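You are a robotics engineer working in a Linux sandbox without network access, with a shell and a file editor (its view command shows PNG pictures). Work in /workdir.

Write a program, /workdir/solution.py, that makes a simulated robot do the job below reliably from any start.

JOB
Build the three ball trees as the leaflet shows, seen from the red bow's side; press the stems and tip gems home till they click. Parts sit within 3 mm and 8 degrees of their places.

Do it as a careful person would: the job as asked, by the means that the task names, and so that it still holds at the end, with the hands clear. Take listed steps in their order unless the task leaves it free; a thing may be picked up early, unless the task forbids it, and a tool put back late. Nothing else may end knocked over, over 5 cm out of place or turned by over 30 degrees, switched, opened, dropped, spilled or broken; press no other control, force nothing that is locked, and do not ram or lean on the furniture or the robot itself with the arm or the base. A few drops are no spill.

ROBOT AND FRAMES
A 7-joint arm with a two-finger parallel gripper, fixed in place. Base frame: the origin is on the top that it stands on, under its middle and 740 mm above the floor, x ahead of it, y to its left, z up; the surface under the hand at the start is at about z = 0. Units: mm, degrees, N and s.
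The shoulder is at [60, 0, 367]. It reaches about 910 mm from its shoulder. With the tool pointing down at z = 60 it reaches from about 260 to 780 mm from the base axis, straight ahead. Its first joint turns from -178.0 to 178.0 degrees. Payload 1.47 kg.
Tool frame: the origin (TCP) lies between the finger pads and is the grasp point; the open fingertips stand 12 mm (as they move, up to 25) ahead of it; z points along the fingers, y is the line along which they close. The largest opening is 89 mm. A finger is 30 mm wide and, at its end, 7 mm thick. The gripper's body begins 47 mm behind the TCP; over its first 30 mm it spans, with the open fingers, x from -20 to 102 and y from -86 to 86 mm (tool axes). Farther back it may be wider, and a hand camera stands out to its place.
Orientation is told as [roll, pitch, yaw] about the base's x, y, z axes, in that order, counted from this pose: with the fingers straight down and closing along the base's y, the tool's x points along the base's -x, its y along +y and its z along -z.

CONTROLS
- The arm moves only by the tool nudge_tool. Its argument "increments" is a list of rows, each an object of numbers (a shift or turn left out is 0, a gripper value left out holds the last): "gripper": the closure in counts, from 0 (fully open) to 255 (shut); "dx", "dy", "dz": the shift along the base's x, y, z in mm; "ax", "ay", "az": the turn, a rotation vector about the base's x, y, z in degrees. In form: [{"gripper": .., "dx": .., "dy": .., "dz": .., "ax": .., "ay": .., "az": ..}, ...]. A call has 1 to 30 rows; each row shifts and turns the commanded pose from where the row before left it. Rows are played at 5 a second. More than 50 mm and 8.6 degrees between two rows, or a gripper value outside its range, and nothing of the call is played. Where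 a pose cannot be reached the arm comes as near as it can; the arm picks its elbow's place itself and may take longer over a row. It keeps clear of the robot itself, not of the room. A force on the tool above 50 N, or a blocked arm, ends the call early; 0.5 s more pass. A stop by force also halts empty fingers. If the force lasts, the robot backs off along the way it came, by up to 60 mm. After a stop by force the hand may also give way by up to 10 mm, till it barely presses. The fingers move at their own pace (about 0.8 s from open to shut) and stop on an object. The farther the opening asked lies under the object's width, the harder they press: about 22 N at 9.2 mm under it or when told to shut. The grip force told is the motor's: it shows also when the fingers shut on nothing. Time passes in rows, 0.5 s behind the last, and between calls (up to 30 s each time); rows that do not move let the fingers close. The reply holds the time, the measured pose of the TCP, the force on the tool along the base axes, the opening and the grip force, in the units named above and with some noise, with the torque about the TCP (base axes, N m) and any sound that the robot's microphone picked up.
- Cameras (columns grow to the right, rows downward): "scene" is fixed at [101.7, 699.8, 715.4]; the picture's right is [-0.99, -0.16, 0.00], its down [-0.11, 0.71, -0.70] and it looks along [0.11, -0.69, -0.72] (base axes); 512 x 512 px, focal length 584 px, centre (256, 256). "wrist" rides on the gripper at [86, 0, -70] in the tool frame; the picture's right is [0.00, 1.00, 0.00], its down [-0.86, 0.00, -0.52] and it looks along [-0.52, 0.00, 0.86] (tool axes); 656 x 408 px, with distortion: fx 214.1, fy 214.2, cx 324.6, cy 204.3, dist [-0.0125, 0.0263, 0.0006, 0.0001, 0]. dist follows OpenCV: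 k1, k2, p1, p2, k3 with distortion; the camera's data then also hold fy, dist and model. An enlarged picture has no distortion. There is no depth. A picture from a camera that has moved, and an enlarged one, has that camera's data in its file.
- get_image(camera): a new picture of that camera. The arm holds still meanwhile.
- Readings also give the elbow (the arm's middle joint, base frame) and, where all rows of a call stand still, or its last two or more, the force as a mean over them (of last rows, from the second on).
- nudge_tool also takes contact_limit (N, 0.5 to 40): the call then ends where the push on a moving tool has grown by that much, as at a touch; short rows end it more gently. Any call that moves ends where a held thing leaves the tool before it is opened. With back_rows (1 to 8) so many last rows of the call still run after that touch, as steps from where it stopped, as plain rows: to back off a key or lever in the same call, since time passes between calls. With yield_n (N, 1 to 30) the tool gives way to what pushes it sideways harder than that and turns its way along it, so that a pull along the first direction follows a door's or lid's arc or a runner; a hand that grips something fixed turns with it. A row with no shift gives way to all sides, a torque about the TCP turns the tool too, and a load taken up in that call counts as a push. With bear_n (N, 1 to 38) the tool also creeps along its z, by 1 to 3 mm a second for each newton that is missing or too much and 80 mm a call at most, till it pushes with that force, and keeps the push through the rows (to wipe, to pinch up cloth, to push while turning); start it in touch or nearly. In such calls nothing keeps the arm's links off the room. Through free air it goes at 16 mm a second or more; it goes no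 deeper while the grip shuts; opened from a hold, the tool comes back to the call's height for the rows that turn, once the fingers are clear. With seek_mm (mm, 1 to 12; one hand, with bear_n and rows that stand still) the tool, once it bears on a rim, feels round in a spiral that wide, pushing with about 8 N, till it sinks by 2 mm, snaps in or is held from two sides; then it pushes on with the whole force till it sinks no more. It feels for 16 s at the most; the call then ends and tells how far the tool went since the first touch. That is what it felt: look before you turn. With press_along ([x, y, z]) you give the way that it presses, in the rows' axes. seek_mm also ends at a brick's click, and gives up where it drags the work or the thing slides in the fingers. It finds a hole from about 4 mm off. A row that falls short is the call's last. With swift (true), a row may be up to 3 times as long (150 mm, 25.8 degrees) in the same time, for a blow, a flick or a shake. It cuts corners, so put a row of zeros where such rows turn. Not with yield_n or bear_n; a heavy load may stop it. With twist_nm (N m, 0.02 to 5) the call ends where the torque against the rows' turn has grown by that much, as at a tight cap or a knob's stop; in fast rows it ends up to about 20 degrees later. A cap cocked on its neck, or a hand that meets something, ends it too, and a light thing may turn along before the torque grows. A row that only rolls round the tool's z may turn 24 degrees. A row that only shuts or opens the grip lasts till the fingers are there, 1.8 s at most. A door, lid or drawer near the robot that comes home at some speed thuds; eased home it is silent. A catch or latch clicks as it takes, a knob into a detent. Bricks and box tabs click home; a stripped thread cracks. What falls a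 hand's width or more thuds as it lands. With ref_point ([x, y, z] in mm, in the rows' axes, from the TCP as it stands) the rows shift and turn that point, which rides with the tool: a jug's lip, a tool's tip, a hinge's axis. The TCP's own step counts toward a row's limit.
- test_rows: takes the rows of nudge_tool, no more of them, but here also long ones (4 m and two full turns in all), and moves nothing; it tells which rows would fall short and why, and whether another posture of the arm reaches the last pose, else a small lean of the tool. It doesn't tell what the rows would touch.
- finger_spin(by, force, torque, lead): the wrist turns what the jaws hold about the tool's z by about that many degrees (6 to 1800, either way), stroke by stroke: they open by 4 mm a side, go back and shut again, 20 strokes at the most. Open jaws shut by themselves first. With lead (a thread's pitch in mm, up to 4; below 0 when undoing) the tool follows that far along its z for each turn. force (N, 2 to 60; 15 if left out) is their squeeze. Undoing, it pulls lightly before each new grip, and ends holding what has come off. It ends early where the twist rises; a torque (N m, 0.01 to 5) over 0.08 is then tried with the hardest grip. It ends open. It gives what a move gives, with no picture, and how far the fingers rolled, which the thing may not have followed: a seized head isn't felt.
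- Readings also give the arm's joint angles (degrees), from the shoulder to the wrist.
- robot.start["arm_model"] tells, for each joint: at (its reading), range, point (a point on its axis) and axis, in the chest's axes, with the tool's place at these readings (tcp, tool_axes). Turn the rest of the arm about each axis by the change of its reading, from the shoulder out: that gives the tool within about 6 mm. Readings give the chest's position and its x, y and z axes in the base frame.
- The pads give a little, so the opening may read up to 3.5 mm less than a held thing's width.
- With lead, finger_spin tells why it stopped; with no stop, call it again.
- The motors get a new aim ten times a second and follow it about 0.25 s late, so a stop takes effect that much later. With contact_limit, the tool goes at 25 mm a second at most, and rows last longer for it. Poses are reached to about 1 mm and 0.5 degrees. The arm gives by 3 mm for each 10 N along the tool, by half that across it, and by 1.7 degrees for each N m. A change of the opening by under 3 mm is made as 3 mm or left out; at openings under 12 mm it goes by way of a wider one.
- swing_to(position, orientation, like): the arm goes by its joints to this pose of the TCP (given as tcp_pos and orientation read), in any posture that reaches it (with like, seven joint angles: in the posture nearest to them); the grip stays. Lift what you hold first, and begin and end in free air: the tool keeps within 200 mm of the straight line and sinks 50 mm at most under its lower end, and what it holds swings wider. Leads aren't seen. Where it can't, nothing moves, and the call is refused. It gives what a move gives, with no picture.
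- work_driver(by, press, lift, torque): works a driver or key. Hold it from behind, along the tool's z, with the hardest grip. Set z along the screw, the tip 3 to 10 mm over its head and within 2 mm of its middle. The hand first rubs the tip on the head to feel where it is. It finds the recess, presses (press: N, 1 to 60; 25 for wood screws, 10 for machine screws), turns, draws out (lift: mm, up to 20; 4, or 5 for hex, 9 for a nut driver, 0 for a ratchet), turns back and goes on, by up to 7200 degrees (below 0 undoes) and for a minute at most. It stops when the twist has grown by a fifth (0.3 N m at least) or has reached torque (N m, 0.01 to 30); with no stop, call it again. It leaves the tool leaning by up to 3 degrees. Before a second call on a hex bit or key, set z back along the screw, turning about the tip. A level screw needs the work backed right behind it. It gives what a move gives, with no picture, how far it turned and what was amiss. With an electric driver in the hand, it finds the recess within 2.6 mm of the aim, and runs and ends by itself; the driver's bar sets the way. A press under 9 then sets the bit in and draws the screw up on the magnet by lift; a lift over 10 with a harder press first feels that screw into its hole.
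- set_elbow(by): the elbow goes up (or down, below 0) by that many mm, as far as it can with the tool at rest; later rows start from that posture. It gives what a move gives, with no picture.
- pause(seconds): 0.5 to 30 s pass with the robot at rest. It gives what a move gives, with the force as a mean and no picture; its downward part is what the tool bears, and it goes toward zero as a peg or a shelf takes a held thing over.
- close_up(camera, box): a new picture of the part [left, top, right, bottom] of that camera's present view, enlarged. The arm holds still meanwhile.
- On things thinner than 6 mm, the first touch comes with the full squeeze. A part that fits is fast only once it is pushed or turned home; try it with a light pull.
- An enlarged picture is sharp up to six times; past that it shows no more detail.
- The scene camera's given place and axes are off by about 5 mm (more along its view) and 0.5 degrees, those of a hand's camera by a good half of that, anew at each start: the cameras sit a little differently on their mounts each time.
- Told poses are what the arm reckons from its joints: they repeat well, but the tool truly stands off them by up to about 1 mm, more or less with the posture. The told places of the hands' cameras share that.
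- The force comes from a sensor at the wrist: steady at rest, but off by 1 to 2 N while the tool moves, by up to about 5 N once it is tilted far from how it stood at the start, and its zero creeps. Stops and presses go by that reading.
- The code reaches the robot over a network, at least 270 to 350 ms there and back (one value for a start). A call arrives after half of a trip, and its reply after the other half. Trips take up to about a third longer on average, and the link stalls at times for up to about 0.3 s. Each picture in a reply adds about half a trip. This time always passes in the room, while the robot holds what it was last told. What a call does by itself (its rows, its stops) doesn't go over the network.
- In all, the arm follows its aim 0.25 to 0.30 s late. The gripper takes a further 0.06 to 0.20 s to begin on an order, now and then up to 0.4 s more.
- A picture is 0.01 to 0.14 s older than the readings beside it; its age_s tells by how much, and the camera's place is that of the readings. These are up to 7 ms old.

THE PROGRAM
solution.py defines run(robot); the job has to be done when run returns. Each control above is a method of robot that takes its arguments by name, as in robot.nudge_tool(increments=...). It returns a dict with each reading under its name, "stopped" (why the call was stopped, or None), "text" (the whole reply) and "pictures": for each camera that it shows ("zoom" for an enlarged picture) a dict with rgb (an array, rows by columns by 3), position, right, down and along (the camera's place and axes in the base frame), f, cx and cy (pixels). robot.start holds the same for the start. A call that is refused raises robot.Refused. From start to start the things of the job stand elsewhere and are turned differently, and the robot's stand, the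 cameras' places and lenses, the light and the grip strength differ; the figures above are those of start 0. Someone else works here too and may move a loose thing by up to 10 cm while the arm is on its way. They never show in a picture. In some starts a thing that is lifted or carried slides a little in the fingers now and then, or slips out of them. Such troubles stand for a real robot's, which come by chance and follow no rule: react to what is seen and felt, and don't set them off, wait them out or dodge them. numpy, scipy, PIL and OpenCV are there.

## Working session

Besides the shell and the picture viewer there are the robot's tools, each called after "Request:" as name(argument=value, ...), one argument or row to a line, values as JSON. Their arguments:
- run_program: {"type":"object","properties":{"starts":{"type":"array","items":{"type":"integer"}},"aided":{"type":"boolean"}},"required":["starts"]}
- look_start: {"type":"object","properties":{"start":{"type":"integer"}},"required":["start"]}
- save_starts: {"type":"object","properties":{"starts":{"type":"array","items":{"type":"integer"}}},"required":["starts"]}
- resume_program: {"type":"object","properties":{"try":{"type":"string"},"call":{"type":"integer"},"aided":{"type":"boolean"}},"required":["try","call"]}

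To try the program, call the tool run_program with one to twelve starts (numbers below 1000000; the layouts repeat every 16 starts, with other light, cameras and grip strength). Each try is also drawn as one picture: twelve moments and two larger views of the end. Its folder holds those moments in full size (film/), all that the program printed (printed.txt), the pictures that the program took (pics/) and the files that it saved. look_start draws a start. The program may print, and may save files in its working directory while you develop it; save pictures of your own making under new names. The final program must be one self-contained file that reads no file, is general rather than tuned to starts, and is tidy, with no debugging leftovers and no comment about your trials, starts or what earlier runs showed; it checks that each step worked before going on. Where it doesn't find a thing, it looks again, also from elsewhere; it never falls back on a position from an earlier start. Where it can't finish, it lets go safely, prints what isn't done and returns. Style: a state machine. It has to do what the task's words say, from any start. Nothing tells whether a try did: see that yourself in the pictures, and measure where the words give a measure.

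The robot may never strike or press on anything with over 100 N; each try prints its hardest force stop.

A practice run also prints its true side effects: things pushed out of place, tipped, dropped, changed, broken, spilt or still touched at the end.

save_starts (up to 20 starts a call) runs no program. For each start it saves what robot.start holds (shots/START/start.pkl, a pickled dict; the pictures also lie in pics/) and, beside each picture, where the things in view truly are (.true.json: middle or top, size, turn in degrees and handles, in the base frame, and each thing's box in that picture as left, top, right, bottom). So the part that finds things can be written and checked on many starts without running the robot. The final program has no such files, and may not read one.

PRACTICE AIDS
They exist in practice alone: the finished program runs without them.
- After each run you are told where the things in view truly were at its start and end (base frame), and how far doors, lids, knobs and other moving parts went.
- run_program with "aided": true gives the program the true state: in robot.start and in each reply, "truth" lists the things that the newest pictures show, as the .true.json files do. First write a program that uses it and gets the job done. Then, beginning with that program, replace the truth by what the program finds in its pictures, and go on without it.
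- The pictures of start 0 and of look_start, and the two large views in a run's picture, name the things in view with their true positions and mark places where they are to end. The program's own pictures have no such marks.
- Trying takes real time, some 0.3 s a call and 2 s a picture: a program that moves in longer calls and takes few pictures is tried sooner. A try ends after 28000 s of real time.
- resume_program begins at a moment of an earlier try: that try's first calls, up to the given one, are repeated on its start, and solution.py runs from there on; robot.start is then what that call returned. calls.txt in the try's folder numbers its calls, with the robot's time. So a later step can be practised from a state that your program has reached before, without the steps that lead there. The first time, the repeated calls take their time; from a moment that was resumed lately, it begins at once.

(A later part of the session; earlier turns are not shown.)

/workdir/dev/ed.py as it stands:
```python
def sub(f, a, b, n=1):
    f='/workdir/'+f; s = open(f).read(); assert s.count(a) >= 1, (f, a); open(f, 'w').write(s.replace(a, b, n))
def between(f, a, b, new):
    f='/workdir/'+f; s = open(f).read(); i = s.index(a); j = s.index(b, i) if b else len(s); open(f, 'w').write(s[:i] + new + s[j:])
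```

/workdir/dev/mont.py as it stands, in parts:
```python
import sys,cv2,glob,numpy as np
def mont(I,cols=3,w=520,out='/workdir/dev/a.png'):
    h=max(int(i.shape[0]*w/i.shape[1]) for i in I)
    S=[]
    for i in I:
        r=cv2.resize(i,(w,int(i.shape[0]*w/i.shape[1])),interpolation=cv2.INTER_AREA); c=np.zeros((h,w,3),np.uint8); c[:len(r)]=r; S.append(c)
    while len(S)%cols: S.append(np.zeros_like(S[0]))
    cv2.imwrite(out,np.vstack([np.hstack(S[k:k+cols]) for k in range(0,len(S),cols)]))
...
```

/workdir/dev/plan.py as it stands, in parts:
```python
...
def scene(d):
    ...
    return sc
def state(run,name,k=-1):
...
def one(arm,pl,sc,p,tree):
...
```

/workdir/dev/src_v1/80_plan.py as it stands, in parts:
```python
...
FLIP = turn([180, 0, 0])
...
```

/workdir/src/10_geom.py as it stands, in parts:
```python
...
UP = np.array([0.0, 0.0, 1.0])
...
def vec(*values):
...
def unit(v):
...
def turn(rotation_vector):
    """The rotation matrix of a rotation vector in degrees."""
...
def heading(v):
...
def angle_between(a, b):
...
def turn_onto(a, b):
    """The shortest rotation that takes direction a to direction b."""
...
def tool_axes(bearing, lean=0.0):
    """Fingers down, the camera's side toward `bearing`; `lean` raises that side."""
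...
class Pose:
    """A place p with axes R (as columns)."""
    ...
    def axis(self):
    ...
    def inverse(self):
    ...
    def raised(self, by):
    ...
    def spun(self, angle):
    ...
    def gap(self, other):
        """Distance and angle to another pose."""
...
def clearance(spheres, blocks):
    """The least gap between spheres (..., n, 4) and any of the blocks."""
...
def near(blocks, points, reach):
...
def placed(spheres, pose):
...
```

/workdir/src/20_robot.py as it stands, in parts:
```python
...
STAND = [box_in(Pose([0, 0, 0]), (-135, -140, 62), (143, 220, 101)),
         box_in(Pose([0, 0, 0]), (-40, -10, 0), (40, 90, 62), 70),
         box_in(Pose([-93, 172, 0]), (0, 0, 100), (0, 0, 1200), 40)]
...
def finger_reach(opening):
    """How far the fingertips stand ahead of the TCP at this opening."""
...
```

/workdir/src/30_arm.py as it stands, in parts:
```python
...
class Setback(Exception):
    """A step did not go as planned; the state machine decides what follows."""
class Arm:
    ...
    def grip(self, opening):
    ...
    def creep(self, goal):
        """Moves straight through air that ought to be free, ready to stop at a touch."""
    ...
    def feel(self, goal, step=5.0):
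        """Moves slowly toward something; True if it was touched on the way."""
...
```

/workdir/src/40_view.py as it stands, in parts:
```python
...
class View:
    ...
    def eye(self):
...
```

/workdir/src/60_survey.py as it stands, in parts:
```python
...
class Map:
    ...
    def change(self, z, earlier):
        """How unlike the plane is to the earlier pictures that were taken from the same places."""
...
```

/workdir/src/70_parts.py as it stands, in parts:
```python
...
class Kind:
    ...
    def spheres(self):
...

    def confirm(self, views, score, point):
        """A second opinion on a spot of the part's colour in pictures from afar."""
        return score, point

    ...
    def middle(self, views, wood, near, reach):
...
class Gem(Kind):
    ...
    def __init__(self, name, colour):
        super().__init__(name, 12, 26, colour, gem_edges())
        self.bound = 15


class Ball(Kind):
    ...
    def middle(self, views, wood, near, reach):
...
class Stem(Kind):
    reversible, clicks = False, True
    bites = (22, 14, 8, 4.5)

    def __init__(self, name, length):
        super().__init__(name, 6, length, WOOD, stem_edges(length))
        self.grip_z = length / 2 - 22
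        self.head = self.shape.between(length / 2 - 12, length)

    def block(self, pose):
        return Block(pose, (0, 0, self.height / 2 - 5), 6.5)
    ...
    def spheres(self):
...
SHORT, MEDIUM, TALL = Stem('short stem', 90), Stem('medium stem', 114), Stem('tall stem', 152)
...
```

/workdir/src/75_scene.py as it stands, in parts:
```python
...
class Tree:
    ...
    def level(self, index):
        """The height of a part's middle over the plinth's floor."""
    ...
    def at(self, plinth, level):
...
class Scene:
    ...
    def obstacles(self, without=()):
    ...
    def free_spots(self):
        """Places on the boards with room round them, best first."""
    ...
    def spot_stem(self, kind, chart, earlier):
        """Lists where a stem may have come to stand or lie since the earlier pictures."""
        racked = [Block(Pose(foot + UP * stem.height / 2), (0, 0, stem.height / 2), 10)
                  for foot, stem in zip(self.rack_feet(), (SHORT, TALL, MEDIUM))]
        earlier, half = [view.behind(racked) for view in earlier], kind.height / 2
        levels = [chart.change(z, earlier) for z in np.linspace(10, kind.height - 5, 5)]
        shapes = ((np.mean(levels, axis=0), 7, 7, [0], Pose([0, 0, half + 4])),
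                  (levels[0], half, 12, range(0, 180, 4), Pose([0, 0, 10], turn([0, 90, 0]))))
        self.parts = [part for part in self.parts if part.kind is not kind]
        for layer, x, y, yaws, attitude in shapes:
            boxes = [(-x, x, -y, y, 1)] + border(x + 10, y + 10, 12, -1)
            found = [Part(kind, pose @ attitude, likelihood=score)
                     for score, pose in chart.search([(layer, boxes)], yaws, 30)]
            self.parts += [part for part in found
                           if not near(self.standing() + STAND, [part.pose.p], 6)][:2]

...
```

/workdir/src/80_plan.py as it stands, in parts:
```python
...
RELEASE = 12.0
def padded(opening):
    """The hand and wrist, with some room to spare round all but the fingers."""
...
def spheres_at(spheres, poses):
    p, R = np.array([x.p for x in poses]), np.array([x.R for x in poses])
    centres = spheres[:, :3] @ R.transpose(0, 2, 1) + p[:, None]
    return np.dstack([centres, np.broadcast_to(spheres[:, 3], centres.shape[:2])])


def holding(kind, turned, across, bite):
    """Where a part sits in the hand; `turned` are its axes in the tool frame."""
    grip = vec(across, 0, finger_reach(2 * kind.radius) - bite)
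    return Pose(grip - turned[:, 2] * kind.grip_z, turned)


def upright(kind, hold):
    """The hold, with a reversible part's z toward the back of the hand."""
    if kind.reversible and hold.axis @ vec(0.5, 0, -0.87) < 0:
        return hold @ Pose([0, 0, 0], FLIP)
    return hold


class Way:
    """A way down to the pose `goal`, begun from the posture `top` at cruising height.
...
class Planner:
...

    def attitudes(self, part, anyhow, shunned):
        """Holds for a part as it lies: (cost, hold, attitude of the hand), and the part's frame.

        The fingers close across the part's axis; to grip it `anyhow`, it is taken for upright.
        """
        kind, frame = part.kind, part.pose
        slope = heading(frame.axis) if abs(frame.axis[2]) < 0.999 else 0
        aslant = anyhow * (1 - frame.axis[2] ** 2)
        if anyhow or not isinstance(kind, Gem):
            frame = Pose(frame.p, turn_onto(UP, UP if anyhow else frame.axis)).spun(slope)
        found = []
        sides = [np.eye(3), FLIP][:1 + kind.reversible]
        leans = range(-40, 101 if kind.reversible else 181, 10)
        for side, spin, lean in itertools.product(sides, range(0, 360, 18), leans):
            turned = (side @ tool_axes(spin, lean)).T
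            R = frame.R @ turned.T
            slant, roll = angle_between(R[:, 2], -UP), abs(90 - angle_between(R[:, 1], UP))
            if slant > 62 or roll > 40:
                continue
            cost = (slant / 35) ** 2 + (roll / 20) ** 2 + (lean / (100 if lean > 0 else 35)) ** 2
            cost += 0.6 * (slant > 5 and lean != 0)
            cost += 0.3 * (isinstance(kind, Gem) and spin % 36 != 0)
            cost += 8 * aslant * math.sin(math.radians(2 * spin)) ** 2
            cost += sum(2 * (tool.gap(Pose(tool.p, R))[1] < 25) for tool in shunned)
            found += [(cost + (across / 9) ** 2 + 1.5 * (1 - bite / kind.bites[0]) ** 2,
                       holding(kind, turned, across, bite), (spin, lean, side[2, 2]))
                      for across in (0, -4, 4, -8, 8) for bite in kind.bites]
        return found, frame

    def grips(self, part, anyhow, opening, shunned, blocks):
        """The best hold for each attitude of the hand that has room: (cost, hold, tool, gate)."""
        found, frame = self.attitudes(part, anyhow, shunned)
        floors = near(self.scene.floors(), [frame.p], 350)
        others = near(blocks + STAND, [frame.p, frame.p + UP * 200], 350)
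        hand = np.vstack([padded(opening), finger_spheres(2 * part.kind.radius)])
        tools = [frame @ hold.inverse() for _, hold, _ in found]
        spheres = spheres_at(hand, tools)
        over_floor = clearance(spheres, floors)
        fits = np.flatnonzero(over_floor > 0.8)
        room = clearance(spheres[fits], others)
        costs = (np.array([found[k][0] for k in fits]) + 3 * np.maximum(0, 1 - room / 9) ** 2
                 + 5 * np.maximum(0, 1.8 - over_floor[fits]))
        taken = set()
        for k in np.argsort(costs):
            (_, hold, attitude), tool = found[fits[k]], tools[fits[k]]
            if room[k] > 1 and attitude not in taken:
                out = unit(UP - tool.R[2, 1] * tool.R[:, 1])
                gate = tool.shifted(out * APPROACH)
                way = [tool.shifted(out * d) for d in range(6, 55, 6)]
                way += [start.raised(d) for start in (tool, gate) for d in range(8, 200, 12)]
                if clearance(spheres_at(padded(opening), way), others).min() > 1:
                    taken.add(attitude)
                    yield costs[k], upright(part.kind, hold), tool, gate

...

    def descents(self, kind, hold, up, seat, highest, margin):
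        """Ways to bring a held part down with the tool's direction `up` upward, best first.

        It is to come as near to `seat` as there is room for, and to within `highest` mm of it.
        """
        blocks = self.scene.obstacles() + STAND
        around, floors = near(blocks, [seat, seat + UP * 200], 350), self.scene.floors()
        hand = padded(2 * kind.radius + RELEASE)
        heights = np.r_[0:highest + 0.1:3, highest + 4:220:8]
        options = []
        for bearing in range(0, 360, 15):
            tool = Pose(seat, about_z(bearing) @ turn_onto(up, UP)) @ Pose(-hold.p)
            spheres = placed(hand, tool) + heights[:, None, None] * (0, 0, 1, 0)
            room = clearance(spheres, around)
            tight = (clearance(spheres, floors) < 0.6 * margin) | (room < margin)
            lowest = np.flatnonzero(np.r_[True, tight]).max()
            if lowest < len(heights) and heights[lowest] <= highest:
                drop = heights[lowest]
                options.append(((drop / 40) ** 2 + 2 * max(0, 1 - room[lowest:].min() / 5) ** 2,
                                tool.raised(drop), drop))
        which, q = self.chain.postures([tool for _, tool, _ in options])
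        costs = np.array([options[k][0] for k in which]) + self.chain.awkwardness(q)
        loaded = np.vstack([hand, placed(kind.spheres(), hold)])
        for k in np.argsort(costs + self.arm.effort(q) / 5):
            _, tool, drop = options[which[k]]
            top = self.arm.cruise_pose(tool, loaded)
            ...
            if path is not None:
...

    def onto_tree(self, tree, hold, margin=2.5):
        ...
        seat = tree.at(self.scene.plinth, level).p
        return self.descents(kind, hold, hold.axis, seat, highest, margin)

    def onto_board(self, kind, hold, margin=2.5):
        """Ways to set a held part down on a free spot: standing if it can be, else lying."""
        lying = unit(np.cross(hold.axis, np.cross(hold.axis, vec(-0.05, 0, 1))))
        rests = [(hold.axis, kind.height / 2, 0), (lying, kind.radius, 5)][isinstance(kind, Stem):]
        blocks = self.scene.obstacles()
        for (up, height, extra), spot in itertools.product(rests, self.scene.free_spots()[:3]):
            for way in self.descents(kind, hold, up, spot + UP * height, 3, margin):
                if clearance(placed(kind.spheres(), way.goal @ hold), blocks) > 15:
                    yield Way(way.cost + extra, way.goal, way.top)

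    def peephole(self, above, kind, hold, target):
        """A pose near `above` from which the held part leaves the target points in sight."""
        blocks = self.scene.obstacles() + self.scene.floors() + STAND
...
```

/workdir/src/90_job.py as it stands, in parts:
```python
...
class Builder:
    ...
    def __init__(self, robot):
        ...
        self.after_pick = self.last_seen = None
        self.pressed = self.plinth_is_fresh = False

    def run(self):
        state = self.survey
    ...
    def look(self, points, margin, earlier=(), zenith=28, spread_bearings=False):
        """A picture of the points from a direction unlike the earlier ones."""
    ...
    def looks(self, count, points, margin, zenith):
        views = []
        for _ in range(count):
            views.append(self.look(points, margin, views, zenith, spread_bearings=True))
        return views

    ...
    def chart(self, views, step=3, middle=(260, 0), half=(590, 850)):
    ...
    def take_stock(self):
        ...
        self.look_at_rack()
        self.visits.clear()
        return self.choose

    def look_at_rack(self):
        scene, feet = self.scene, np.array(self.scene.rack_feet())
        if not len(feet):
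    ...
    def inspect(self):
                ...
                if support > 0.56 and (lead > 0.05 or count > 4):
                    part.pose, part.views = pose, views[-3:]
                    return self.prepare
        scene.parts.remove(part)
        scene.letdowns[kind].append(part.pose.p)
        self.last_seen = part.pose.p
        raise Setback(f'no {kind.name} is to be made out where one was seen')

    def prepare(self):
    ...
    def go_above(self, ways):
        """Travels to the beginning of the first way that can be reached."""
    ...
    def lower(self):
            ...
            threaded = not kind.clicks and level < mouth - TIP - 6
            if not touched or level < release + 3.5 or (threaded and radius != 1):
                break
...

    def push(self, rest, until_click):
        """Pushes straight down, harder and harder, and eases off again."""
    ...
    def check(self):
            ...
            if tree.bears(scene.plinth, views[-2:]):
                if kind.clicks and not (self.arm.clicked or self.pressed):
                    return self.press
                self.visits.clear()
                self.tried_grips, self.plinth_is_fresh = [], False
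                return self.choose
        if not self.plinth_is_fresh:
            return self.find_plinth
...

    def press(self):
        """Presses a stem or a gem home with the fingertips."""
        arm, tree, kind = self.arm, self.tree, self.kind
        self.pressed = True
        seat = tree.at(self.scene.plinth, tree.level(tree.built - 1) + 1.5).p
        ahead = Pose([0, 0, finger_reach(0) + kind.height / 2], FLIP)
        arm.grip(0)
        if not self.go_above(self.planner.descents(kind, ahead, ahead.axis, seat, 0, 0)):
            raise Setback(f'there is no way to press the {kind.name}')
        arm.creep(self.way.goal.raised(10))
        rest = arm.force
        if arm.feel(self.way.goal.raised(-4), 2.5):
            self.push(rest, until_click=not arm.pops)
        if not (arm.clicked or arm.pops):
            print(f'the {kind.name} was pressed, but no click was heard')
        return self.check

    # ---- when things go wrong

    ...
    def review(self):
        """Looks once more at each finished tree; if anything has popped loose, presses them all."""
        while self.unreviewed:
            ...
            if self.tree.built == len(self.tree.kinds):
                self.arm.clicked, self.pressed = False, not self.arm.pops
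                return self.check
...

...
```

Request:
run_program(
  starts=[19,27],
)

```text
start 19: the program ran to its end; ended at 1561 s after 763 calls; force stops 0; side effects: none; picture: runs/020_start19/film.png
truly, at the start (base frame, mm): tree plinth middle [323.0, 31.0, 23.0], turned 54.0 degrees; trunk sleeve middle [117.0, 493.0, 12.0], turned 87.0 degrees; drilled white ball middle [337.0, -286.0, 27.0], turned 78.0 degrees; trunk sleeve middle [279.0, 460.0, 20.0], turned -154.0 degrees; drilled silver ball middle [252.0, -176.0, 32.0], turned -67.0 degrees; spacer bead middle [458.0, -306.0, 15.0], turned -178.0 degrees; drilled white ball middle [234.0, -314.0, 27.0], turned 171.0 degrees; trunk sleeve middle [433.0, 491.0, 20.0], turned 163.0 degrees; drilled silver ball middle [395.0, -183.0, 32.0], turned 177.0 degrees; spacer bead middle [376.0, -365.0, 11.0], turned 63.0 degrees; short stem middle [233.0, 385.0, 53.0], turned -90.0 degrees; tip gem middle [186.0, 407.0, 21.0], turned -100.0 degrees; tall stem middle [318.0, 385.0, 84.0], turned -90.0 degrees; tip gem middle [325.0, 465.0, 21.0], turned 21.0 degrees; medium stem middle [403.0, 385.0, 65.0], turned -90.0 degrees; tip gem middle [381.0, 528.0, 21.0], turned 54.0 degrees
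truly, at the end (base frame, mm): tree plinth middle [323.0, 31.0, 23.0], turned 54.0 degrees; trunk sleeve middle [368.0, 99.0, 54.0], turned 6.0 degrees; drilled white ball middle [273.0, -34.0, 85.0], turned 110.0 degrees; trunk sleeve middle [277.0, 307.0, 12.0], turned 131.0 degrees; drilled silver ball middle [252.0, -176.0, 32.0], turned -67.0 degrees; spacer bead middle [338.0, -90.0, 7.0], turned -83.0 degrees; drilled white ball middle [37.0, -403.0, 21.0], turned 148.0 degrees; trunk sleeve middle [273.0, -34.0, 54.0], turned -30.0 degrees; drilled silver ball middle [368.0, 100.0, 90.0], turned -20.0 degrees; spacer bead middle [368.0, 100.0, 121.0], turned 166.0 degrees; short stem middle [273.0, -34.0, 68.0], turned 87.0 degrees; tip gem middle [273.0, -34.0, 120.0], turned 37.0 degrees; tall stem middle [360.0, 135.0, 51.0], turned -132.0 degrees; tip gem middle [325.0, 465.0, 21.0], turned 21.0 degrees; medium stem middle [368.0, 99.0, 79.0], turned -107.0 degrees; tip gem middle [217.0, 490.0, 21.0], turned 60.0 degrees
carry: injected drop
> recover 20
> lose 20
> search 20
> press 39
press: there is no way to press the short stem
> recover 39
carry: injected drop
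> recover 44
> lose 44
> search 44
inspect: no tall stem is to be made out where one was seen
> recover 63
> search 63
 [4, 0, 4] real 821 cpu 133

start 27: the program ran to its end; ended at 1016 s after 499 calls; force stops 0; side effects: none; picture: runs/020_start27/film.png
truly, at the start (base frame, mm): tree plinth middle [331.0, -99.0, 23.0], turned 10.0 degrees; trunk sleeve middle [557.0, 269.0, 20.0], turned 109.0 degrees; drilled white ball middle [183.0, -278.0, 27.0], turned -129.0 degrees; trunk sleeve middle [646.0, 312.0, 20.0], turned 15.0 degrees; drilled silver ball middle [117.0, -224.0, 32.0], turned -129.0 degrees; spacer bead middle [205.0, -351.0, 15.0], turned 54.0 degrees; drilled white ball middle [25.0, -298.0, 27.0], turned -147.0 degrees; trunk sleeve middle [678.0, 175.0, 20.0], turned 65.0 degrees; drilled silver ball middle [115.0, -375.0, 32.0], turned -148.0 degrees; spacer bead middle [249.0, -298.0, 15.0], turned -171.0 degrees; short stem middle [543.0, 213.0, 53.0], turned -135.0 degrees; tip gem middle [508.0, 360.0, 13.0], turned 35.0 degrees; tall stem middle [603.0, 153.0, 84.0], turned -135.0 degrees; tip gem middle [686.0, 287.0, 21.0], turned 139.0 degrees; medium stem middle [663.0, 93.0, 65.0], turned -135.0 degrees; tip gem middle [466.0, 178.0, 11.0], turned 123.0 degrees
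truly, at the end (base frame, mm): tree plinth middle [331.0, -99.0, 23.0], turned 10.0 degrees; trunk sleeve middle [381.0, 145.0, 12.0], turned -48.0 degrees; drilled white ball middle [183.0, -278.0, 27.0], turned -129.0 degrees; trunk sleeve middle [411.0, -83.0, 54.0], turned 23.0 degrees; drilled silver ball middle [411.0, -82.0, 90.0], turned 73.0 degrees; spacer bead middle [412.0, -83.0, 121.0], turned 42.0 degrees; drilled white ball middle [25.0, -298.0, 27.0], turned -147.0 degrees; trunk sleeve middle [678.0, 175.0, 20.0], turned 65.0 degrees; drilled silver ball middle [436.0, -206.0, 26.0], turned -175.0 degrees; spacer bead middle [250.0, -299.0, 15.0], turned -171.0 degrees; short stem middle [352.0, 109.0, 6.0], turned 14.0 degrees; tip gem middle [508.0, 360.0, 13.0], turned 35.0 degrees; tall stem middle [494.0, -105.0, 6.0], turned -8.0 degrees; tip gem middle [686.0, 287.0, 21.0], turned 139.0 degrees; tip gem middle [411.0, -83.0, 142.0], turned 88.0 degrees; leaflet middle [572.0, -228.0, 133.0], turned -130.0 degrees
carry: injected drop
> recover 20
> lose 20
> search 20
prepare: there is no way to grip the short stem
> recover 35
inspect: no short stem is to be made out where one was seen
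> recover 41
> search 41
inspect: no short stem is to be made out where one was seen
> recover 47
> search 47
prepare: there is no way to grip the short stem
> recover 49
 [0, 0, 5] real 535 cpu 173
```

```bash
cd /workdir; for r in 020_start19 020_start27; do echo "== $r"; grep -v '^    [\[l]' runs/$r/full.txt | sed 's/array//g' | grep -v '^  fit \(hover\|sight\|guesses\)\|^  hold\|^  sight' | sed -n '9,$p' | cut -c1-170 | uniq -c | cut -c6- | head -120; done
```

```text
== 020_start19
 1 --- short stem left 72
 1   plan (1.9, ([ 7.87,  0.  , 24.6 ]), -20, 'slant', 20, 28)
 1   fit pick [ 0.07 -0.7   0.01] 0.65
 1 carry: injected drop
 1 > recover 20
 1 > lose 20
 1 > search 20
 1   stock short stem [(([214., 262.,  49.]), 0.37), (([234., 370.,  49.]), 0.3), (([222., 250.,  10.]), 0.65), (([698., 194.,  10.]), 0.25)]
 1 --- short stem left 142
 1   located [217.07 250.79   6.49] 89.0 0.61 0.61
 1   plan (11.5, ([-31.  ,   0.  ,  20.49]), 90, 'slant', 1, 28)
 1   fit pick [-0.61  0.47 -0.01] 0.78
 1   way True (3.4, 0.0)
 1   fit bears [-0.47 -0.67  0.62] 0.7
 1 > press 39
 1   way False (3.4, 0.0)
 1 press: there is no way to press the short stem
 1 > recover 39
 1 --- medium stem right 209
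 1   plan (0.3, ([ 0.  ,  0.  , 37.99]), 0, 'slant', 0, 28)
 1   fit pick [-0.02 -0.07  0.  ] 0.75
 1   way True (0.3, 0.0)
 1   fit bears [0.27 0.13 0.11] 0.63
 1 --- tall stem middle 266
 1   plan (1.3, ([ 9.38,  0.  , 56.17]), -10, 'slant', 10, 28)
 1   fit pick [ 0.23 -0.19 -0.01] 0.58
 1 carry: injected drop
 1 > recover 44
 1 > lose 44
 1 > search 44
 1   stock tall stem [(([350., 206.,  80.]), 0.47), (([394., 110.,  80.]), 0.31), (([362., 138.,  10.]), 0.57), (([282., -22.,  10.]), 0.26)]
 1 --- tall stem middle 335
 1   located [348.5  136.83  18.77] 90.0 0.5 0.5
 1   located [359.14 151.67  -1.47] 92.0 0.24 0.24
 1   located [352.37 164.63  25.94] 92.0 0.32 0.32
 1   located [350.73 125.57  17.9 ] 90.0 0.31 0.31
 1   located [352.02 127.89  20.85] 90.0 0.35 0.35
 1 inspect: no tall stem is to be made out where one was seen
 1 > recover 63
 1 > search 63
 1 --- tall stem middle 364
 1   located [341.16 189.5   82.93] 2.0 0.16 0.16
 1   located [364.03 208.68  54.87] 3.0 0.14 0.14
 1   located [341.57 188.72  86.68] 2.0 0.17 0.17
 1   located [358.96 217.18  75.73] 1.0 0.14 0.14
 1   located [342.   191.59  77.3 ] 1.0 0.13 0.13
 1 inspect: no tall stem is to be made out where one was seen
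 1 > recover 69
 1 > search 69
 1 --- tall stem middle 389
 1   located [378.3  126.95  88.49] 177.0 0.3 0.3
 1   located [376.44 120.88 109.54] 180.0 0.3 0.3
 1   located [384.6  112.65 114.71] 180.0 0.29 0.29
 1   located [409.31 109.38  67.  ] 2.0 0.22 0.22
 1   located [387.87  90.49  62.85] 2.0 0.23 0.23
 1 inspect: no tall stem is to be made out where one was seen
 1 > recover 75
 1 > search 75
 1 --- tall stem middle 417
 1   located [310.53 -21.52  11.8 ] 90.0 0.5 0.5
 1   located [266.2  -38.78  -5.35] 90.0 0.3 0.3
 1   located [300.1  -27.14   3.96] 96.0 0.41 0.41
 1   located [268.33 -16.38  17.09] 89.0 0.3 0.3
 1   located [299.6   -2.6   -8.83] 87.0 0.27 0.27
 1 inspect: no tall stem is to be made out where one was seen
 1 > recover 81
 1 > search 81
 1   stock tall stem [(([350., 206.,  80.]), 0.48), (([238., 370.,  80.]), 0.34), (([362., 138.,  10.]), 0.57), (([282., -26.,  10.]), 0.26)]
 1 --- tall stem middle 482
 1   located [251.8  362.49  80.85] 3.0 0.16 0.16
 1   located [238.27 356.86  87.53] 3.0 0.17 0.17
 1   located [229.66 369.81 107.32] 177.0 0.14 0.14
 1   located [229.7  377.78 105.39] 179.0 0.16 0.16
 1   located [254.86 379.11  49.25] 1.0 0.12 0.12
 1 inspect: no tall stem is to be made out where one was seen
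 1 > recover 100
 1 > search 100
 1 --- tall stem middle 509
 1   located [356.09 129.96  18.92] 90.0 0.45 0.45
 1   located [357.95 119.42  30.88] 91.0 0.31 0.31
 1   located [371.   141.36  32.9 ] 89.0 0.34 0.34
 1   located [350.48 125.58  17.41] 90.0 0.31 0.31
 1   located [351.22 127.8   25.41] 98.0 0.34 0.34
 1 inspect: no tall stem is to be made out where one was seen
 1 > recover 106
 1 > search 106
 1 --- tall stem middle 540
 1   located [339.66 189.84  82.7 ] 4.0 0.16 0.16
 1   located [332.63 197.33  99.48] 7.0 0.13 0.13
 1   located [340.94 188.65  82.62] 3.0 0.17 0.17
 1   located [364.48 219.69  67.56] 3.0 0.15 0.15
 1   located [351.3  190.01  78.64] 1.0 0.13 0.13
 1 inspect: no tall stem is to be made out where one was seen
 1 > recover 112
 1 > search 112
 1 --- tall stem middle 567
 1   located [283.43 -40.43 -14.95] 76.0 0.27 0.27
 1   located [294.8  -43.51  11.7 ] 89.0 0.2 0.2
 1   located [276.64 -27.76 -16.49] 94.0 0.24 0.24
 1   located [309.48 -19.01  15.93] 83.0 0.21 0.21
 1   located [299.21 -34.39  17.04] 83.0 0.2 0.2
 1 inspect: no tall stem is to be made out where one was seen
 1 > recover 118
 1 > search 118
 1   stock tall stem [(([350., 206.,  80.]), 0.48), (([238., 370.,  80.]), 0.32), (([362., 138.,  10.]), 0.57), (([286., -18.,  10.]), 0.26)]
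 1 > give_up 131
 1 --- trunk sleeve left 636
 1   located [278.6  460.71  20.9 ] 0.0 0.91 0.47
 1   plan (2.2, ([ 0. ,  0. , 20.3]), -20, 'slant', 20, 40)
 1   fit pick [-0.3  -0.41  0.01] 0.87
 1 carry: injected drop
 1 > recover 134
 1 > lose 134
 1 > search 134
 1   stock trunk sleeve [([435., 494.,  15.]), ([117., 494.,  15.]), ([277., 309.,  15.])]
 1 --- trunk sleeve left 690
 1   located [432.45 491.88  21.16] 0.0 0.85 0.37
 1   plan (4.3, ([-8. ,  0. , 20.3]), -10, 'slant', 10, 40)
 1   fit pick [-0.44 -0.36  0.03] 0.9
 1   way True (1.6, 0.0)
== 020_start27
 1 --- short stem left 68
 1   plan (1.8, ([ 7.87,  0.  , 24.6 ]), -20, 'slant', 20, 28)
 1   fit pick [-0.61  0.36  0.02] 0.74
 1 carry: injected drop
 1 > recover 20
 1 > lose 20
 1 > search 20
 1   stock short stem [(([398., 130.,  49.]), 0.4), (([410.,  90.,  49.]), 0.38), (([410., 118.,  10.]), 0.67), (([ 678., -534.,   10.]), 0.25)]
 1 --- short stem left 137
 1   located [409.91 123.43   6.47] 90.0 0.7 0.7
 6   plan None
 1 prepare: there is no way to grip the short stem
 1 > recover 35
 1 --- short stem left 143
 1   located [400.31 137.77  44.92] 171.0 0.21 0.21
 1   located [414.17 118.44  32.24] 175.0 0.19 0.19
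 1   located [400.76 141.51  31.92] 170.0 0.21 0.21
 1   located [408.83 113.26  37.17] 174.0 0.19 0.19
 1   located [410.98 130.36  36.75] 176.0 0.12 0.12
 1 inspect: no short stem is to be made out where one was seen
 1 > recover 41
 1 > search 41
 1 --- short stem left 181
 1   located [416.83  91.21  33.34] 178.0 0.21 0.21
 1   located [420.14  84.44  38.77] 177.0 0.24 0.24
 1   located [418.73  88.72  38.01] 175.0 0.21 0.21
 1   located [419.72  88.76  38.07] 176.0 0.13 0.13
 1   located [423.54  88.14  39.76] 177.0 0.13 0.13
 1 inspect: no short stem is to be made out where one was seen
 1 > recover 47
 1 > search 47
 1 --- short stem left 205
 1   located [410.13 122.91   7.1 ] 90.0 0.71 0.71
 6   plan None
 1 prepare: there is no way to grip the short stem
 1 > recover 49
 1 --- short stem left 213
 1 inspect: there is no place to look from
 1 > recover 49
 1 --- short stem left 213
 1 inspect: there is no place to look from
 1 > recover 49
 1 --- short stem left 213
 1 inspect: there is no place to look from
 1 > recover 49
 1 --- short stem left 213
 1 inspect: there is no place to look from
 1 > recover 49
 1 > give_up 49
 1 --- medium stem right 213
 1   plan (0.0, ([ 0.  ,  0.  , 37.99]), 0, 'slant', 0, 28)
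 1   fit pick [-0.08  0.02  0.01] 0.79
 1   way True (0.0, 0.0)
 1   fit bears [ 0.29 -1.06  0.5 ] 0.64
 1 --- tall stem middle 278
 1   plan (0.9, ([ 9.38,  0.  , 56.17]), -10, 'slant', 10, 28)
 1   fit pick [-0.34  0.08 -0.01] 0.69
 1 carry: injected drop
 1 > recover 54
 1 > lose 54
 1 > search 54
 1   stock tall stem [(([406., -94.,  80.]), 0.41), (([398., 130.,  80.]), 0.38), (([ 490., -110.,   10.]), 0.57), (([414., 110.,  10.]), 0.46)]
 1 --- tall stem middle 343
 1   located [ 492.96 -106.96    6.34] 90.0 0.73 0.73
 2   plan None
 1   plan (12.5, ([-37.37,   0.  ,  51.7 ]), 50, 'slant', 50, 28)
 1   fit pick [ 1.11 -0.09  0.  ] 0.84
 1 pick: the fingers did not close on the tall stem
 1 > recover 70
 1 --- tall stem middle 386
 1   located [ 493.34 -106.61    6.02] 90.0 0.7 0.7
 6   plan None
 1 prepare: there is no way to grip the tall stem
 1 > recover 72
 1 --- tall stem middle 396
 1   located [407.09 101.53 -14.36] 90.0 0.36 0.36
 1   located [418.75  93.41   5.96] 90.0 0.31 0.31
 1   located [418.16  93.03   6.51] 90.0 0.38 0.38
 1   located [418.54  93.43   7.41] 90.0 0.35 0.35
 1   located [418.8   93.43   6.95] 90.0 0.28 0.28
 1 inspect: no tall stem is to be made out where one was seen
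 1 > recover 78
 1 > search 78
 1 --- tall stem middle 446
 1   located [395.86 -91.71  74.89] 0.0 0.24 0.24
 1   located [ 403.07 -104.66   81.6 ] 4.0 0.18 0.18
 1   located [ 415.93 -103.87   57.53] 4.0 0.18 0.18
 1   located [ 418.61 -109.37   52.02] 4.0 0.27 0.27
 1   located [426.2  -83.6   82.08] 1.0 0.22 0.22
 1 inspect: no tall stem is to be made out where one was seen
 1 > recover 84
 1 > search 84
 1 --- tall stem middle 469
 1   located [398.46 146.23  71.85] 178.0 0.09 0.09
 1   located [391.89 137.18  97.89] 177.0 0.07 0.07
 1   located [414.07 129.02 110.93] 1.0 0.1 0.1
 1   located [415.12 114.29  68.53] 177.0 0.12 0.12
 1   located [390.35 148.37  50.84] 1.0 0.12 0.12
 1 inspect: no tall stem is to be made out where one was seen
 1 > recover 90
 1 > search 90
 1 --- tall stem middle 496
 1   located [ 492.49 -108.57    7.64] 90.0 0.71 0.71
 6   plan None
 1 prepare: there is no way to grip the tall stem
 1 > recover 92
 1 --- tall stem middle 504
 1 > search 92
 1   stock tall stem [(([406., -94.,  80.]), 0.4), (([398., 130.,  80.]), 0.37), (([ 490., -110.,   10.]), 0.58), (([414., 110.,  10.]), 0.46)]
 1 --- tall stem middle 566
 1   located [419.04  93.62   6.73] 90.0 0.41 0.41
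 1   located [418.94  93.92   6.65] 89.0 0.36 0.36
 1   located [419.03  93.31   6.98] 90.0 0.35 0.35
 1   located [409.42  99.98  -4.59] 90.0 0.32 0.32
 1   located [417.56  95.69   5.85] 90.0 0.33 0.33
 1 inspect: no tall stem is to be made out where one was seen
 1 > recover 111
 1 > search 111
 1 > give_up 111
 1 --- trunk sleeve right 592
```

```bash
cd /workdir; for r in 020_start19 020_start27; do echo "== $r"; awk '/> give_up 1[13]1/{p=1} p' runs/$r/full.txt | grep -v '^    [\[l]' | sed 's/array//g' | grep -v '^  fit \(hover\|sight\|guesses\|pick\)\|^  hold\|^  sight\|^  way True\|> recover\|> lose' | cut -c1-130 | uniq | head -75; done
```

```text
== 020_start19
> give_up 131
--- trunk sleeve left 636
  located [278.6  460.71  20.9 ] 0.0 0.91 0.47
  plan (2.2, ([ 0. ,  0. , 20.3]), -20, 'slant', 20, 40)
carry: injected drop
> search 134
  stock trunk sleeve [([435., 494.,  15.]), ([117., 494.,  15.]), ([277., 309.,  15.])]
--- trunk sleeve left 690
  located [432.45 491.88  21.16] 0.0 0.85 0.37
  plan (4.3, ([-8. ,  0. , 20.3]), -10, 'slant', 10, 40)
  fit bears [0.28 0.49 0.05] 0.79
--- trunk sleeve right 747
  located [116.77 493.8   13.07] 0.0 0.94 0.46
  plan (0.8, ([ 0. ,  0. , 17.8]), 0, 'slant', 0, 40)
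  fit bears [ 0.73 -0.07 -0.19] 0.76
--- silver ball right 799
  located [ 395.16 -182.58   33.13] 0.0 0.89 0.68
  plan (0.3, ([0.  , 0.  , 8.02]), 0, 'slant', 0, 68)
carry: injected drop
> search 152
  stock silver ball [([429., -47.,  27.]), ([ 252., -176.,   32.])]
--- silver ball right 851
  located [428.65 -47.16  27.13] 81.0 0.77 0.56
  plan (6.4, ([ 0.  ,  0.  , 15.02]), 70, 'slant', 34, 68)
  fit bears [-0.03  0.57  0.38] 0.65
--- spacer bead right 912
  located [ 457.82 -305.23   15.36] 0.0 0.89 0.47
  plan (5.0, ([-8.  ,  0.  , 21.65]), 0, 'slant', 0, 33)
carry: injected drop
> search 164
  stock spacer bead [([ 375., -364.,   15.]), ([339., -90.,  15.])]
--- spacer bead right 967
  located [ 376.44 -364.     12.07] 31.0 0.87 0.87
  plan (1.5, ([ 4.  ,  0.  , 21.65]), 0, 'slant', 31, 40)
  fit bears [0.69 0.5  0.41] 0.87
--- white ball left 1018
  located [ 234.27 -313.01   27.91] 0.0 0.96 0.63
  plan (2.1, ([ 0.  ,  0.  , 13.41]), -20, 'slant', 20, 58)
carry: injected drop
> search 176
  stock white ball [([ 337., -285.,   28.])]
--- white ball left 1071
  located [ 337.42 -285.11   27.95] 0.0 0.91 0.78
  plan (2.0, ([ 0.  ,  0.  , 13.41]), -20, 'slant', 20, 58)
  fit bears [ 1.34  0.3  -0.49] 0.8
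--- pink gem left 1130
  located [185.92 407.54  21.9 ] 0.0 0.72 0.17
  plan (2.4, ([-1.03,  0.  , 17.98]), -20, 'slant', 20, 40)
lower: the pink gem did not go on
> find_plinth 197
  fit find_plinth [ 0.05 -0.05 -0.  ] 0.73
  plinth [320.13  33.12  42.99] 54.5 [ 1.07 -1.46 -0.65]
  plinth [319.77  32.92  42.99] 54.4 [ 1.07 -1.46 -0.65]
lower: the pink gem did not go on
> set_aside 204
--- pink gem left 1352
  located [219.3  489.94  21.65] 90.0 0.72 0.38
  plan (3.4, ([ 3. ,  0. , 18.8]), 90, 'slant', 10, 40)
> find_plinth 208
  fit find_plinth [ 0.04  0.08 -0.  ] 0.71
  plinth [319.92  33.39  42.99] 54.5 [ 1.07 -1.46 -0.65]
  plinth [320.23  33.3   42.99] 54.5 [ 1.07 -1.46 -0.65]
lower: the pink gem did not go on
  fit bears [ 0.59 -0.23  2.59] 0.72
> press 218
  way False (1.5, 0.0)
press: there is no way to press the pink gem
--- purple gem right 1512
  located [380.6  528.66  21.95] 0.0 0.68 0.16
  plan (0.4, ([ 0. ,  0. , 15.8]), 0, 'slant', 0, 40)
> give_up 221
> set_aside 221
  fit bears [ 0.35 -0.27  2.75] 0.71
left tree: done
middle tree: not done, it lacks tall stem, trunk sleeve, silver ball, spacer bead, white ball, teal gem
== 020_start27
> give_up 111
--- trunk sleeve right 592
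  located [557.24 267.35  21.02] 0.0 0.8 0.42
  plan (0.5, ([ 0. ,  0. , 17.8]), 0, 'slant', 0, 40)
carry: injected drop
> search 114
  stock trunk sleeve [([645., 311.,  15.]), ([684., 173.,  15.]), ([381., 145.,  15.])]
--- trunk sleeve right 643
  located [646.76 311.27  21.11] 0.0 0.9 0.47
  plan (0.5, ([ 0. ,  0. , 17.8]), 0, 'slant', 0, 40)
  fit bears [ 0.19 -1.23  0.73] 0.79
--- silver ball right 693
  located [ 114.07 -374.39   33.73] 0.0 0.92 0.78
  plan (0.0, ([0.  , 0.  , 8.02]), 0, 'slant', 0, 68)
carry: injected drop
> search 126
  stock silver ball [([ 117., -222.,   29.])]
--- silver ball right 744
  located [ 116.1  -224.1    33.62] 0.0 0.89 0.6
  plan (1.1, ([0.  , 0.  , 8.02]), 0, 'slant', 0, 68)
  fit bears [ 0.28 -0.7   0.53] 0.65
--- spacer bead right 807
  located [ 204.24 -351.21   15.77] 0.0 0.88 0.42
  plan (0.1, ([ 0.  ,  0.  , 21.65]), 0, 'slant', 0, 40)
carry: injected drop
> search 138
  stock spacer bead [([ 150., -760.,   15.]), ([ 258., -214.,   15.]), ([ 249., -298.,   15.])]
--- spacer bead right 856
  located [ 258.62 -215.06    7.57] 0.0 0.81 0.42
  plan (0.5, ([ 0.  ,  0.  , 21.65]), 0, 'slant', 0, 40)
  fit bears [ 0.7  -0.81 -0.36] 0.84
--- purple gem right 902
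  located [450.46 163.67  12.42] 101.0 0.27 0.05
  located [450.03 163.52  11.97] 101.0 0.23 0.01
  located [447.43 162.41  12.51] 117.0 0.36 0.11
  located [448.45 162.37  12.33] 114.0 0.33 0.09
  located [451.01 164.46  12.66] 95.0 0.24 0.02
inspect: no purple gem is to be made out where one was seen
> search 153
  stock purple gem [([444., 161.,  15.])]
--- purple gem right 939
  located [444.28 161.34  12.03] 126.0 0.58 0.08
  plan (3.4, ([ 6.95,  0.  , 21.32]), 100, 'slant', 27, 40)
  fit bears [-0.93  0.49  2.65] 0.76
> press 162
  fit bears [-1.18  0.12  1.06] 0.79
  fit bears [-1.19  0.1   1.01] 0.8
left tree: not done, it lacks short stem, trunk sleeve, white ball, pink gem
middle tree: not done, it lacks tall stem, trunk sleeve, silver ball, spacer bead, white ball, teal gem
right tree: done
```

```bash
cd /workdir && cat > /tmp/e.py <<'EOF'
import sys; sys.path.insert(0,'/workdir/dev')
from ed import *
# press with a leaning hand where an upright one does not reach
between('src/90_job.py','    def press(self):','    # ---- when things','''    def press(self):
        """Presses a stem or a gem home with the fingertips."""
        arm, kind, was_sure = self.arm, self.kind, self.sure
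        self.pressed, self.sure = True, False
        arm.grip(0)
        if not self.go_above(self.planner.presses(self.tree)):
            raise Setback(f'there is no way to press the {kind.name}')
        arm.creep(self.way.goal.raised(10))
        rest = arm.force
        if arm.feel(self.way.goal.raised(-4), 2.5):
            self.push(rest, until_click=was_sure and not arm.pops)
        self.sure = was_sure and arm.clicked
        return self.check

''')
sub('src/90_job.py','''        self.pressed = self.plinth_is_fresh = False
''','''        self.pressed = self.plinth_is_fresh = False
        self.sure = True
''')
sub('src/90_job.py','"""Looks once more at each finished tree; if anything has popped loose, presses them all."""','"""Looks once more at each tree; after a missed click or a pop, presses them all firmly."""')
sub('src/90_job.py','self.arm.clicked, self.pressed = False, not self.arm.pops','self.arm.clicked, self.pressed = False, self.sure and not self.arm.pops')
sub('src/90_job.py','''                if kind.clicks and not (self.arm.clicked or self.pressed):
                    return self.press
                self.visits.clear()
                self.tried_grips, self.plinth_is_fresh = [], False
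                return self.choose
''','''                self.visits.clear()
                self.tried_grips, self.plinth_is_fresh = [], False
                loose = kind.clicks and not (self.arm.clicked or self.pressed)
                return self.press if loose else self.choose
''')
sub('src/90_job.py','level < release + 3.5','level < release + 4.5')
sub('src/80_plan.py','''    def onto_board(''','''    def presses(self, tree):
        """Ways to bring the shut fingertips, or their lower edge, onto the top of a tree."""
        kind = tree.kinds[tree.built - 1]
        top = tree.at(self.scene.plinth, tree.level(tree.built - 1) + kind.height / 2 + 1.5).p
        for lean in (0, -10, 10, -20, 20, -30, 30):
            tip = Pose([-13 * np.sign(lean), 0, finger_reach(0)], tool_axes(0, lean).T)
            yield from self.descents(np.zeros((0, 4)), 0, tip, top, 0, -3)

    def onto_board(''')
between('src/80_plan.py','    def descents(','        heights = ','''    def descents(self, load, opening, hold, seat, highest, margin):
        """Ways to bring the point `hold` of the hand down with its z upward, best first.

        It is to come as near to `seat` as there is room for, and to within `highest` mm of it.
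        """
        blocks = self.scene.obstacles() + STAND
        around, floors = near(blocks, [seat, seat + UP * 200], 350), self.scene.floors()
        hand = padded(opening)
''')
sub('src/80_plan.py','turn_onto(up, UP)) @ Pose(-hold.p)','turn_onto(hold.axis, UP)) @ Pose(-hold.p)')
sub('src/80_plan.py','loaded = np.vstack([hand, placed(kind.spheres(), hold)])','loaded = np.vstack([hand, load])')
sub('src/80_plan.py','''        return self.descents(kind, hold, hold.axis, seat, highest, margin)
''','''        return self.descents(placed(kind.spheres(), hold), 2 * kind.radius + RELEASE, hold, seat,
                             highest, margin)
''')
between('src/80_plan.py','''        lying = unit(np.cross(hold.axis''','    def peephole','''        lying = unit(np.cross(hold.axis, np.cross(hold.axis, vec(-0.05, 0, 1))))
        rests = ((hold, kind.height / 2, 0), (Pose(hold.p, turn_onto(UP, lying)), kind.radius, 5))
        blocks, load = self.scene.obstacles(), placed(kind.spheres(), hold)
        for (rest, height, extra), spot in itertools.product(rests, self.scene.free_spots()[:5]):
            for way in self.descents(load, 2 * kind.radius + RELEASE, rest, spot + UP * height, 3,
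                                     margin):
                if clearance(placed(load, way.goal), blocks) > 15:
                    yield Way(way.cost + extra, way.goal, way.top)

''')
sub('src/70_parts.py','bites = (22, 14, 8, 4.5)','bites = (22, 14, 8, 4.5, 3.2)')
sub('src/75_scene.py','''                  (levels[0], half, 12, range(0, 180, 4), Pose([0, 0, 10], turn([0, 90, 0]))))
''','''                  *((chart.change(z, earlier), half, 12, range(0, 180, 4),
                     Pose([0, 0, z], turn([0, 90, 0]))) for z in (10, 48)))
''')
sub('src/75_scene.py','[part.pose.p], 6)][:2]','[part.pose.p], 6)][:1]')
sub('src/90_job.py','''        views = []
        for count in range(1, 7):
            view = self.look(part.pose.p, kind''','''        scene.letdowns[kind].append(part.pose.p)
        views = []
        for count in range(1, 7):
            view = self.look(part.pose.p, kind''')
sub('src/90_job.py','''                    part.pose, part.views = pose, views[-3:]
                    return self.prepare
        scene.parts.remove(part)
        scene.letdowns[kind].append(part.pose.p)
''','''                    part.pose, part.views = pose, views[-3:]
                    scene.letdowns[kind].pop()
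                    return self.prepare
                if count > 2 and support < 0.35:
                    break
        scene.parts.remove(part)
''')
EOF
python3 /tmp/e.py; cd dev; cat > /tmp/t.py <<'EOF'
import sys; sys.path.insert(0,'/workdir/dev')
from plan import *
d,sc,arm,pl=state('020_start19','press',0)
w=next(pl.presses(sc.trees[0])); print('press',w.cost,angle_between(w.goal.axis,-UP), w.goal.at([(15,0,finger_reach(0)),(-15,0,finger_reach(0))])-sc.trees[0].at(sc.plinth,70).p)
for run,k,kind,ti in (('020_start27',0,SHORT,0),('020_start27',4,TALL,1),('020_start27',5,TALL,1),('020_start19',1,SHORT,0)):
    d,sc,arm,pl=state(run,'prepare',k)
    p=[p for p in sc.parts if p.kind is kind and abs(p.pose.axis[2])<.1 and p.pose.p[2]!=10][0]; print(p.pose.p,p.pose.axis,sc.table)
    t=time.time(); print(len(list(pl.grips(p,False,28,[],sc.obstacles([p])))), one(arm,pl,sc,p,sc.trees[ti]), round(time.time()-t))
EOF
python3 /tmp/t.py
```

```text
press 4.384839869529425 9.999999999999975 [[  1.9   -0.51   1.15]
 [-26.64   7.14   6.36]]Traceback (most recent call last):
  File "/tmp/t.py", line 7, in <module>
    p=[p for p in sc.parts if p.kind is kind and abs(p.pose.axis[2])<.1 and p.pose.p[2]!=10][0]; print(p.pose.p,p.pose.axis,sc.table)
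      ~~~~~~~~~~~~~~~~~~~~~~~~~~~~~~~~~~~~~~~~~~~~~~~~~~~~~~~~~~~~~~~~~~~~~~~~~~~~~~~~~~~~~~^^^
IndexError: list index out of range
```

```bash
cd /workdir/dev; cat > /tmp/t.py <<'EOF'
import sys; sys.path.insert(0,'/workdir/dev')
from plan import *
for run,ks in (('020_start27',range(1,8)),('020_start19',[1])):
  for k in ks:
    d,sc,arm,pl=state(run,'prepare',k); tree=[t for t in sc.trees if t.name==d['tree']][0]; kind=tree.kinds[0]
    p=[p for p in sc.parts if p.kind is kind and abs(p.pose.axis[2])<.1 and p.pose.p[2]!=10]
    if not p: continue
    p=p[0]; print(p.pose.p,p.pose.axis,sc.table)
    t=time.time(); print(len(list(pl.grips(p,False,28,[],sc.obstacles([p])))), one(arm,pl,sc,p,tree), round(time.time()-t))
EOF
python3 /tmp/t.py
```

```text
[409.91 123.43   6.47] [-0.3   0.96 -0.  ] 1.4702959780310607
1 sho/90:7.0,s0,l90+ 1
[410.13 122.91   7.1 ] [-0.29  0.96 -0.  ] 1.4702959780310607
3 sho/90:4.0,s0,l90+ 1
[ 492.96 -106.96    6.34] [-0.14 -0.99  0.  ] 1.4702959780310607
0 tal/90:0.1,s0,l0+>ASIDE0:0.9,s10,l-10+ 5
[ 493.34 -106.61    6.02] [-0.14 -0.99 -0.  ] 1.4702959780310607
0 tal/90:0.1,s0,l0+>ASIDE0:0.9,s10,l-10+ 5
[ 492.49 -108.57    7.64] [-0.14 -0.99  0.  ] 1.4702959780310607
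0 tal/90:0.1,s0,l0+>ASIDE0:0.9,s10,l-10+ 5
[217.07 250.79   6.49] [-0.85  0.53  0.02] 0.9913434300079373
3 sho/89:5.4,s1,l90+ 1
```

```bash
cd /workdir && cat > /tmp/e.py <<'EOF'
import sys; sys.path.insert(0,'/workdir/dev')
from ed import *
between('src/80_plan.py','def holding(','def upright(','')
between('src/80_plan.py','    def attitudes(','        floors = near(','''    def attitudes(self, part, anyhow, shunned):
        """Ways to have a part between the fingers: (cost, tool, attitude of the hand).

        The fingers close across the part's axis, or `anyhow` level about its middle.
        """
        kind, frame = part.kind, part.pose
        if anyhow or not isinstance(kind, Gem):
            slope = heading(frame.axis) if abs(frame.axis[2]) < 0.999 else 0
            frame = Pose(frame.p, turn_onto(UP, UP if anyhow else frame.axis)).spun(slope)
        grip, reach = frame.at((0, 0, 0 if anyhow else kind.grip_z)), finger_reach(2 * kind.radius)
        sides = [np.eye(3), FLIP][:1 + kind.reversible]
        leans = range(-40, 101 if kind.reversible else 181, 10)
        for side, spin, lean in itertools.product(sides, range(0, 360, 18), leans):
            R = frame.R @ side @ tool_axes(spin, lean)
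            slant, roll = angle_between(R[:, 2], -UP), abs(90 - angle_between(R[:, 1], UP))
            bulge = kind.width(R[:, 1] @ part.pose.axis) - 2 * kind.radius
            if slant > 62 or roll > 40 or bulge > 4:
                continue
            cost = (slant / 35) ** 2 + (roll / 20) ** 2 + (lean / (100 if lean > 0 else 35)) ** 2
            cost += 0.6 * (slant > 5 and lean != 0) + 0.5 * max(bulge, 0)
            cost += 0.3 * (isinstance(kind, Gem) and spin % 36 != 0)
            cost += sum(2 * (tool.gap(Pose(tool.p, R))[1] < 25) for tool in shunned)
            for across, bite in itertools.product((0, -4, 4, -8, 8), kind.bites):
                yield (cost + (across / 9) ** 2 + 1.5 * (1 - bite / kind.bites[0]) ** 2,
                       Pose(grip - R @ vec(across, 0, reach - bite), R), (spin, lean, side[2, 2]))

    def grips(self, part, anyhow, opening, shunned, blocks):
        """The best grip for each attitude of the hand that has room: (cost, hold, tool, gate)."""
        found, frame = list(self.attitudes(part, anyhow, shunned)), part.pose
''')
sub('src/80_plan.py','''        tools = [frame @ hold.inverse() for _, hold, _ in found]
        spheres = spheres_at(hand, tools)
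''','''        spheres = spheres_at(hand, [tool for _, tool, _ in found])
''')
sub('src/80_plan.py','(_, hold, attitude), tool = found[fits[k]], tools[fits[k]]','_, tool, attitude = found[fits[k]]')
sub('src/80_plan.py','upright(part.kind, hold), tool, gate','upright(part.kind, tool.inverse() @ frame), tool, gate')
sub('src/80_plan.py','''    p, R = np.array([x.p for x in poses]), np.array([x.R for x in poses])
    centres''','''    p, R = np.reshape([x.p for x in poses], (-1, 3)), np.reshape([x.R for x in poses], (-1, 3, 3))
    centres''')
sub('src/70_parts.py','''    def confirm(self, views, score, point):
        """A second''','''    def width(self, cosine):
        """How wide the part is in a direction that has this cosine with its axis."""
        across = math.sqrt(max(0, 1 - cosine ** 2))
        return min(abs(cosine) * self.height + across * 2 * self.radius, 2 * self.bound)

    def confirm(self, views, score, point):
        """A second''')
sub('src/70_parts.py','self.bound = 15','self.bound = 14')
EOF
python3 /tmp/e.py; grep -n "self.bound = 1" src/70_parts.py; sed -i 's/self.bound = 14/self.bound = 15/' src/70_parts.py; cd dev; python3 /tmp/t.py; python3 plan.py 15 0 | cut -c1-600
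```

```text
164:        self.bound = 14
[409.91 123.43   6.47] [-0.3   0.96 -0.  ] 1.4702959780310607
1 sho/90:7.0,s0,l90+ 1
[410.13 122.91   7.1 ] [-0.29  0.96 -0.  ] 1.4702959780310607
3 sho/90:4.0,s0,l90+ 1
[ 492.96 -106.96    6.34] [-0.14 -0.99  0.  ] 1.4702959780310607
0 tal/90 NONE[ 493. -107.    6.] 1
[ 493.34 -106.61    6.02] [-0.14 -0.99 -0.  ] 1.4702959780310607
0 tal/90 NONE[ 493. -107.    6.] 1
[ 492.49 -108.57    7.64] [-0.14 -0.99  0.  ] 1.4702959780310607
0 tal/90 NONE[ 492. -109.    8.] 1
[217.07 250.79   6.49] [-0.85  0.53  0.02] 0.9913434300079373
3 sho/89:5.4,s1,l90+ 1
15 42 sho/0:0.1,s0,l0 med/0:0.1,s0,l0+ tal/0:0.2,s0,l0 tru/0:0.6,s0,l0 tru/0:3.1,s0,l0,d63 tru/89:2.5,s9,l80,d9+ sil/0+:2.3,s20,l-20,d36 sil/0:0.1,s0,l0 spa/0:1.4,s0,l0 spa/38++:9.2,s20,l-16++>ASIDE0:0.1,s0,l0 whi/0:0.2,s0,l0 pin/0:0.1,s0,l0 pur/0:0.2,s0,l0 tea/0+:0.2,s0,l0
0 42 sho/0++:1.1,s0,l0 med/0:1.4,s10,l-10+ tal/0:1.1,s10,l-10 tru/89:4.9,s11,l80+ tru/0 NONE[451. 731.  15.] tru/2+:2.3,s9,l-10,d24 sil/0:2.3,s10,l-10,d36 sil/1:1.4,s11,l-10 spa/0:1.5,s0,l0 spa/1:1.7,s9,l-10 whi/0:0.5,s0,l0 whi/2:1.0,s8,l-10 pin/0:0.8,s0,l0 pur/90:2.9,s6,l90+ tea/0+:1.1,s0,l0
```

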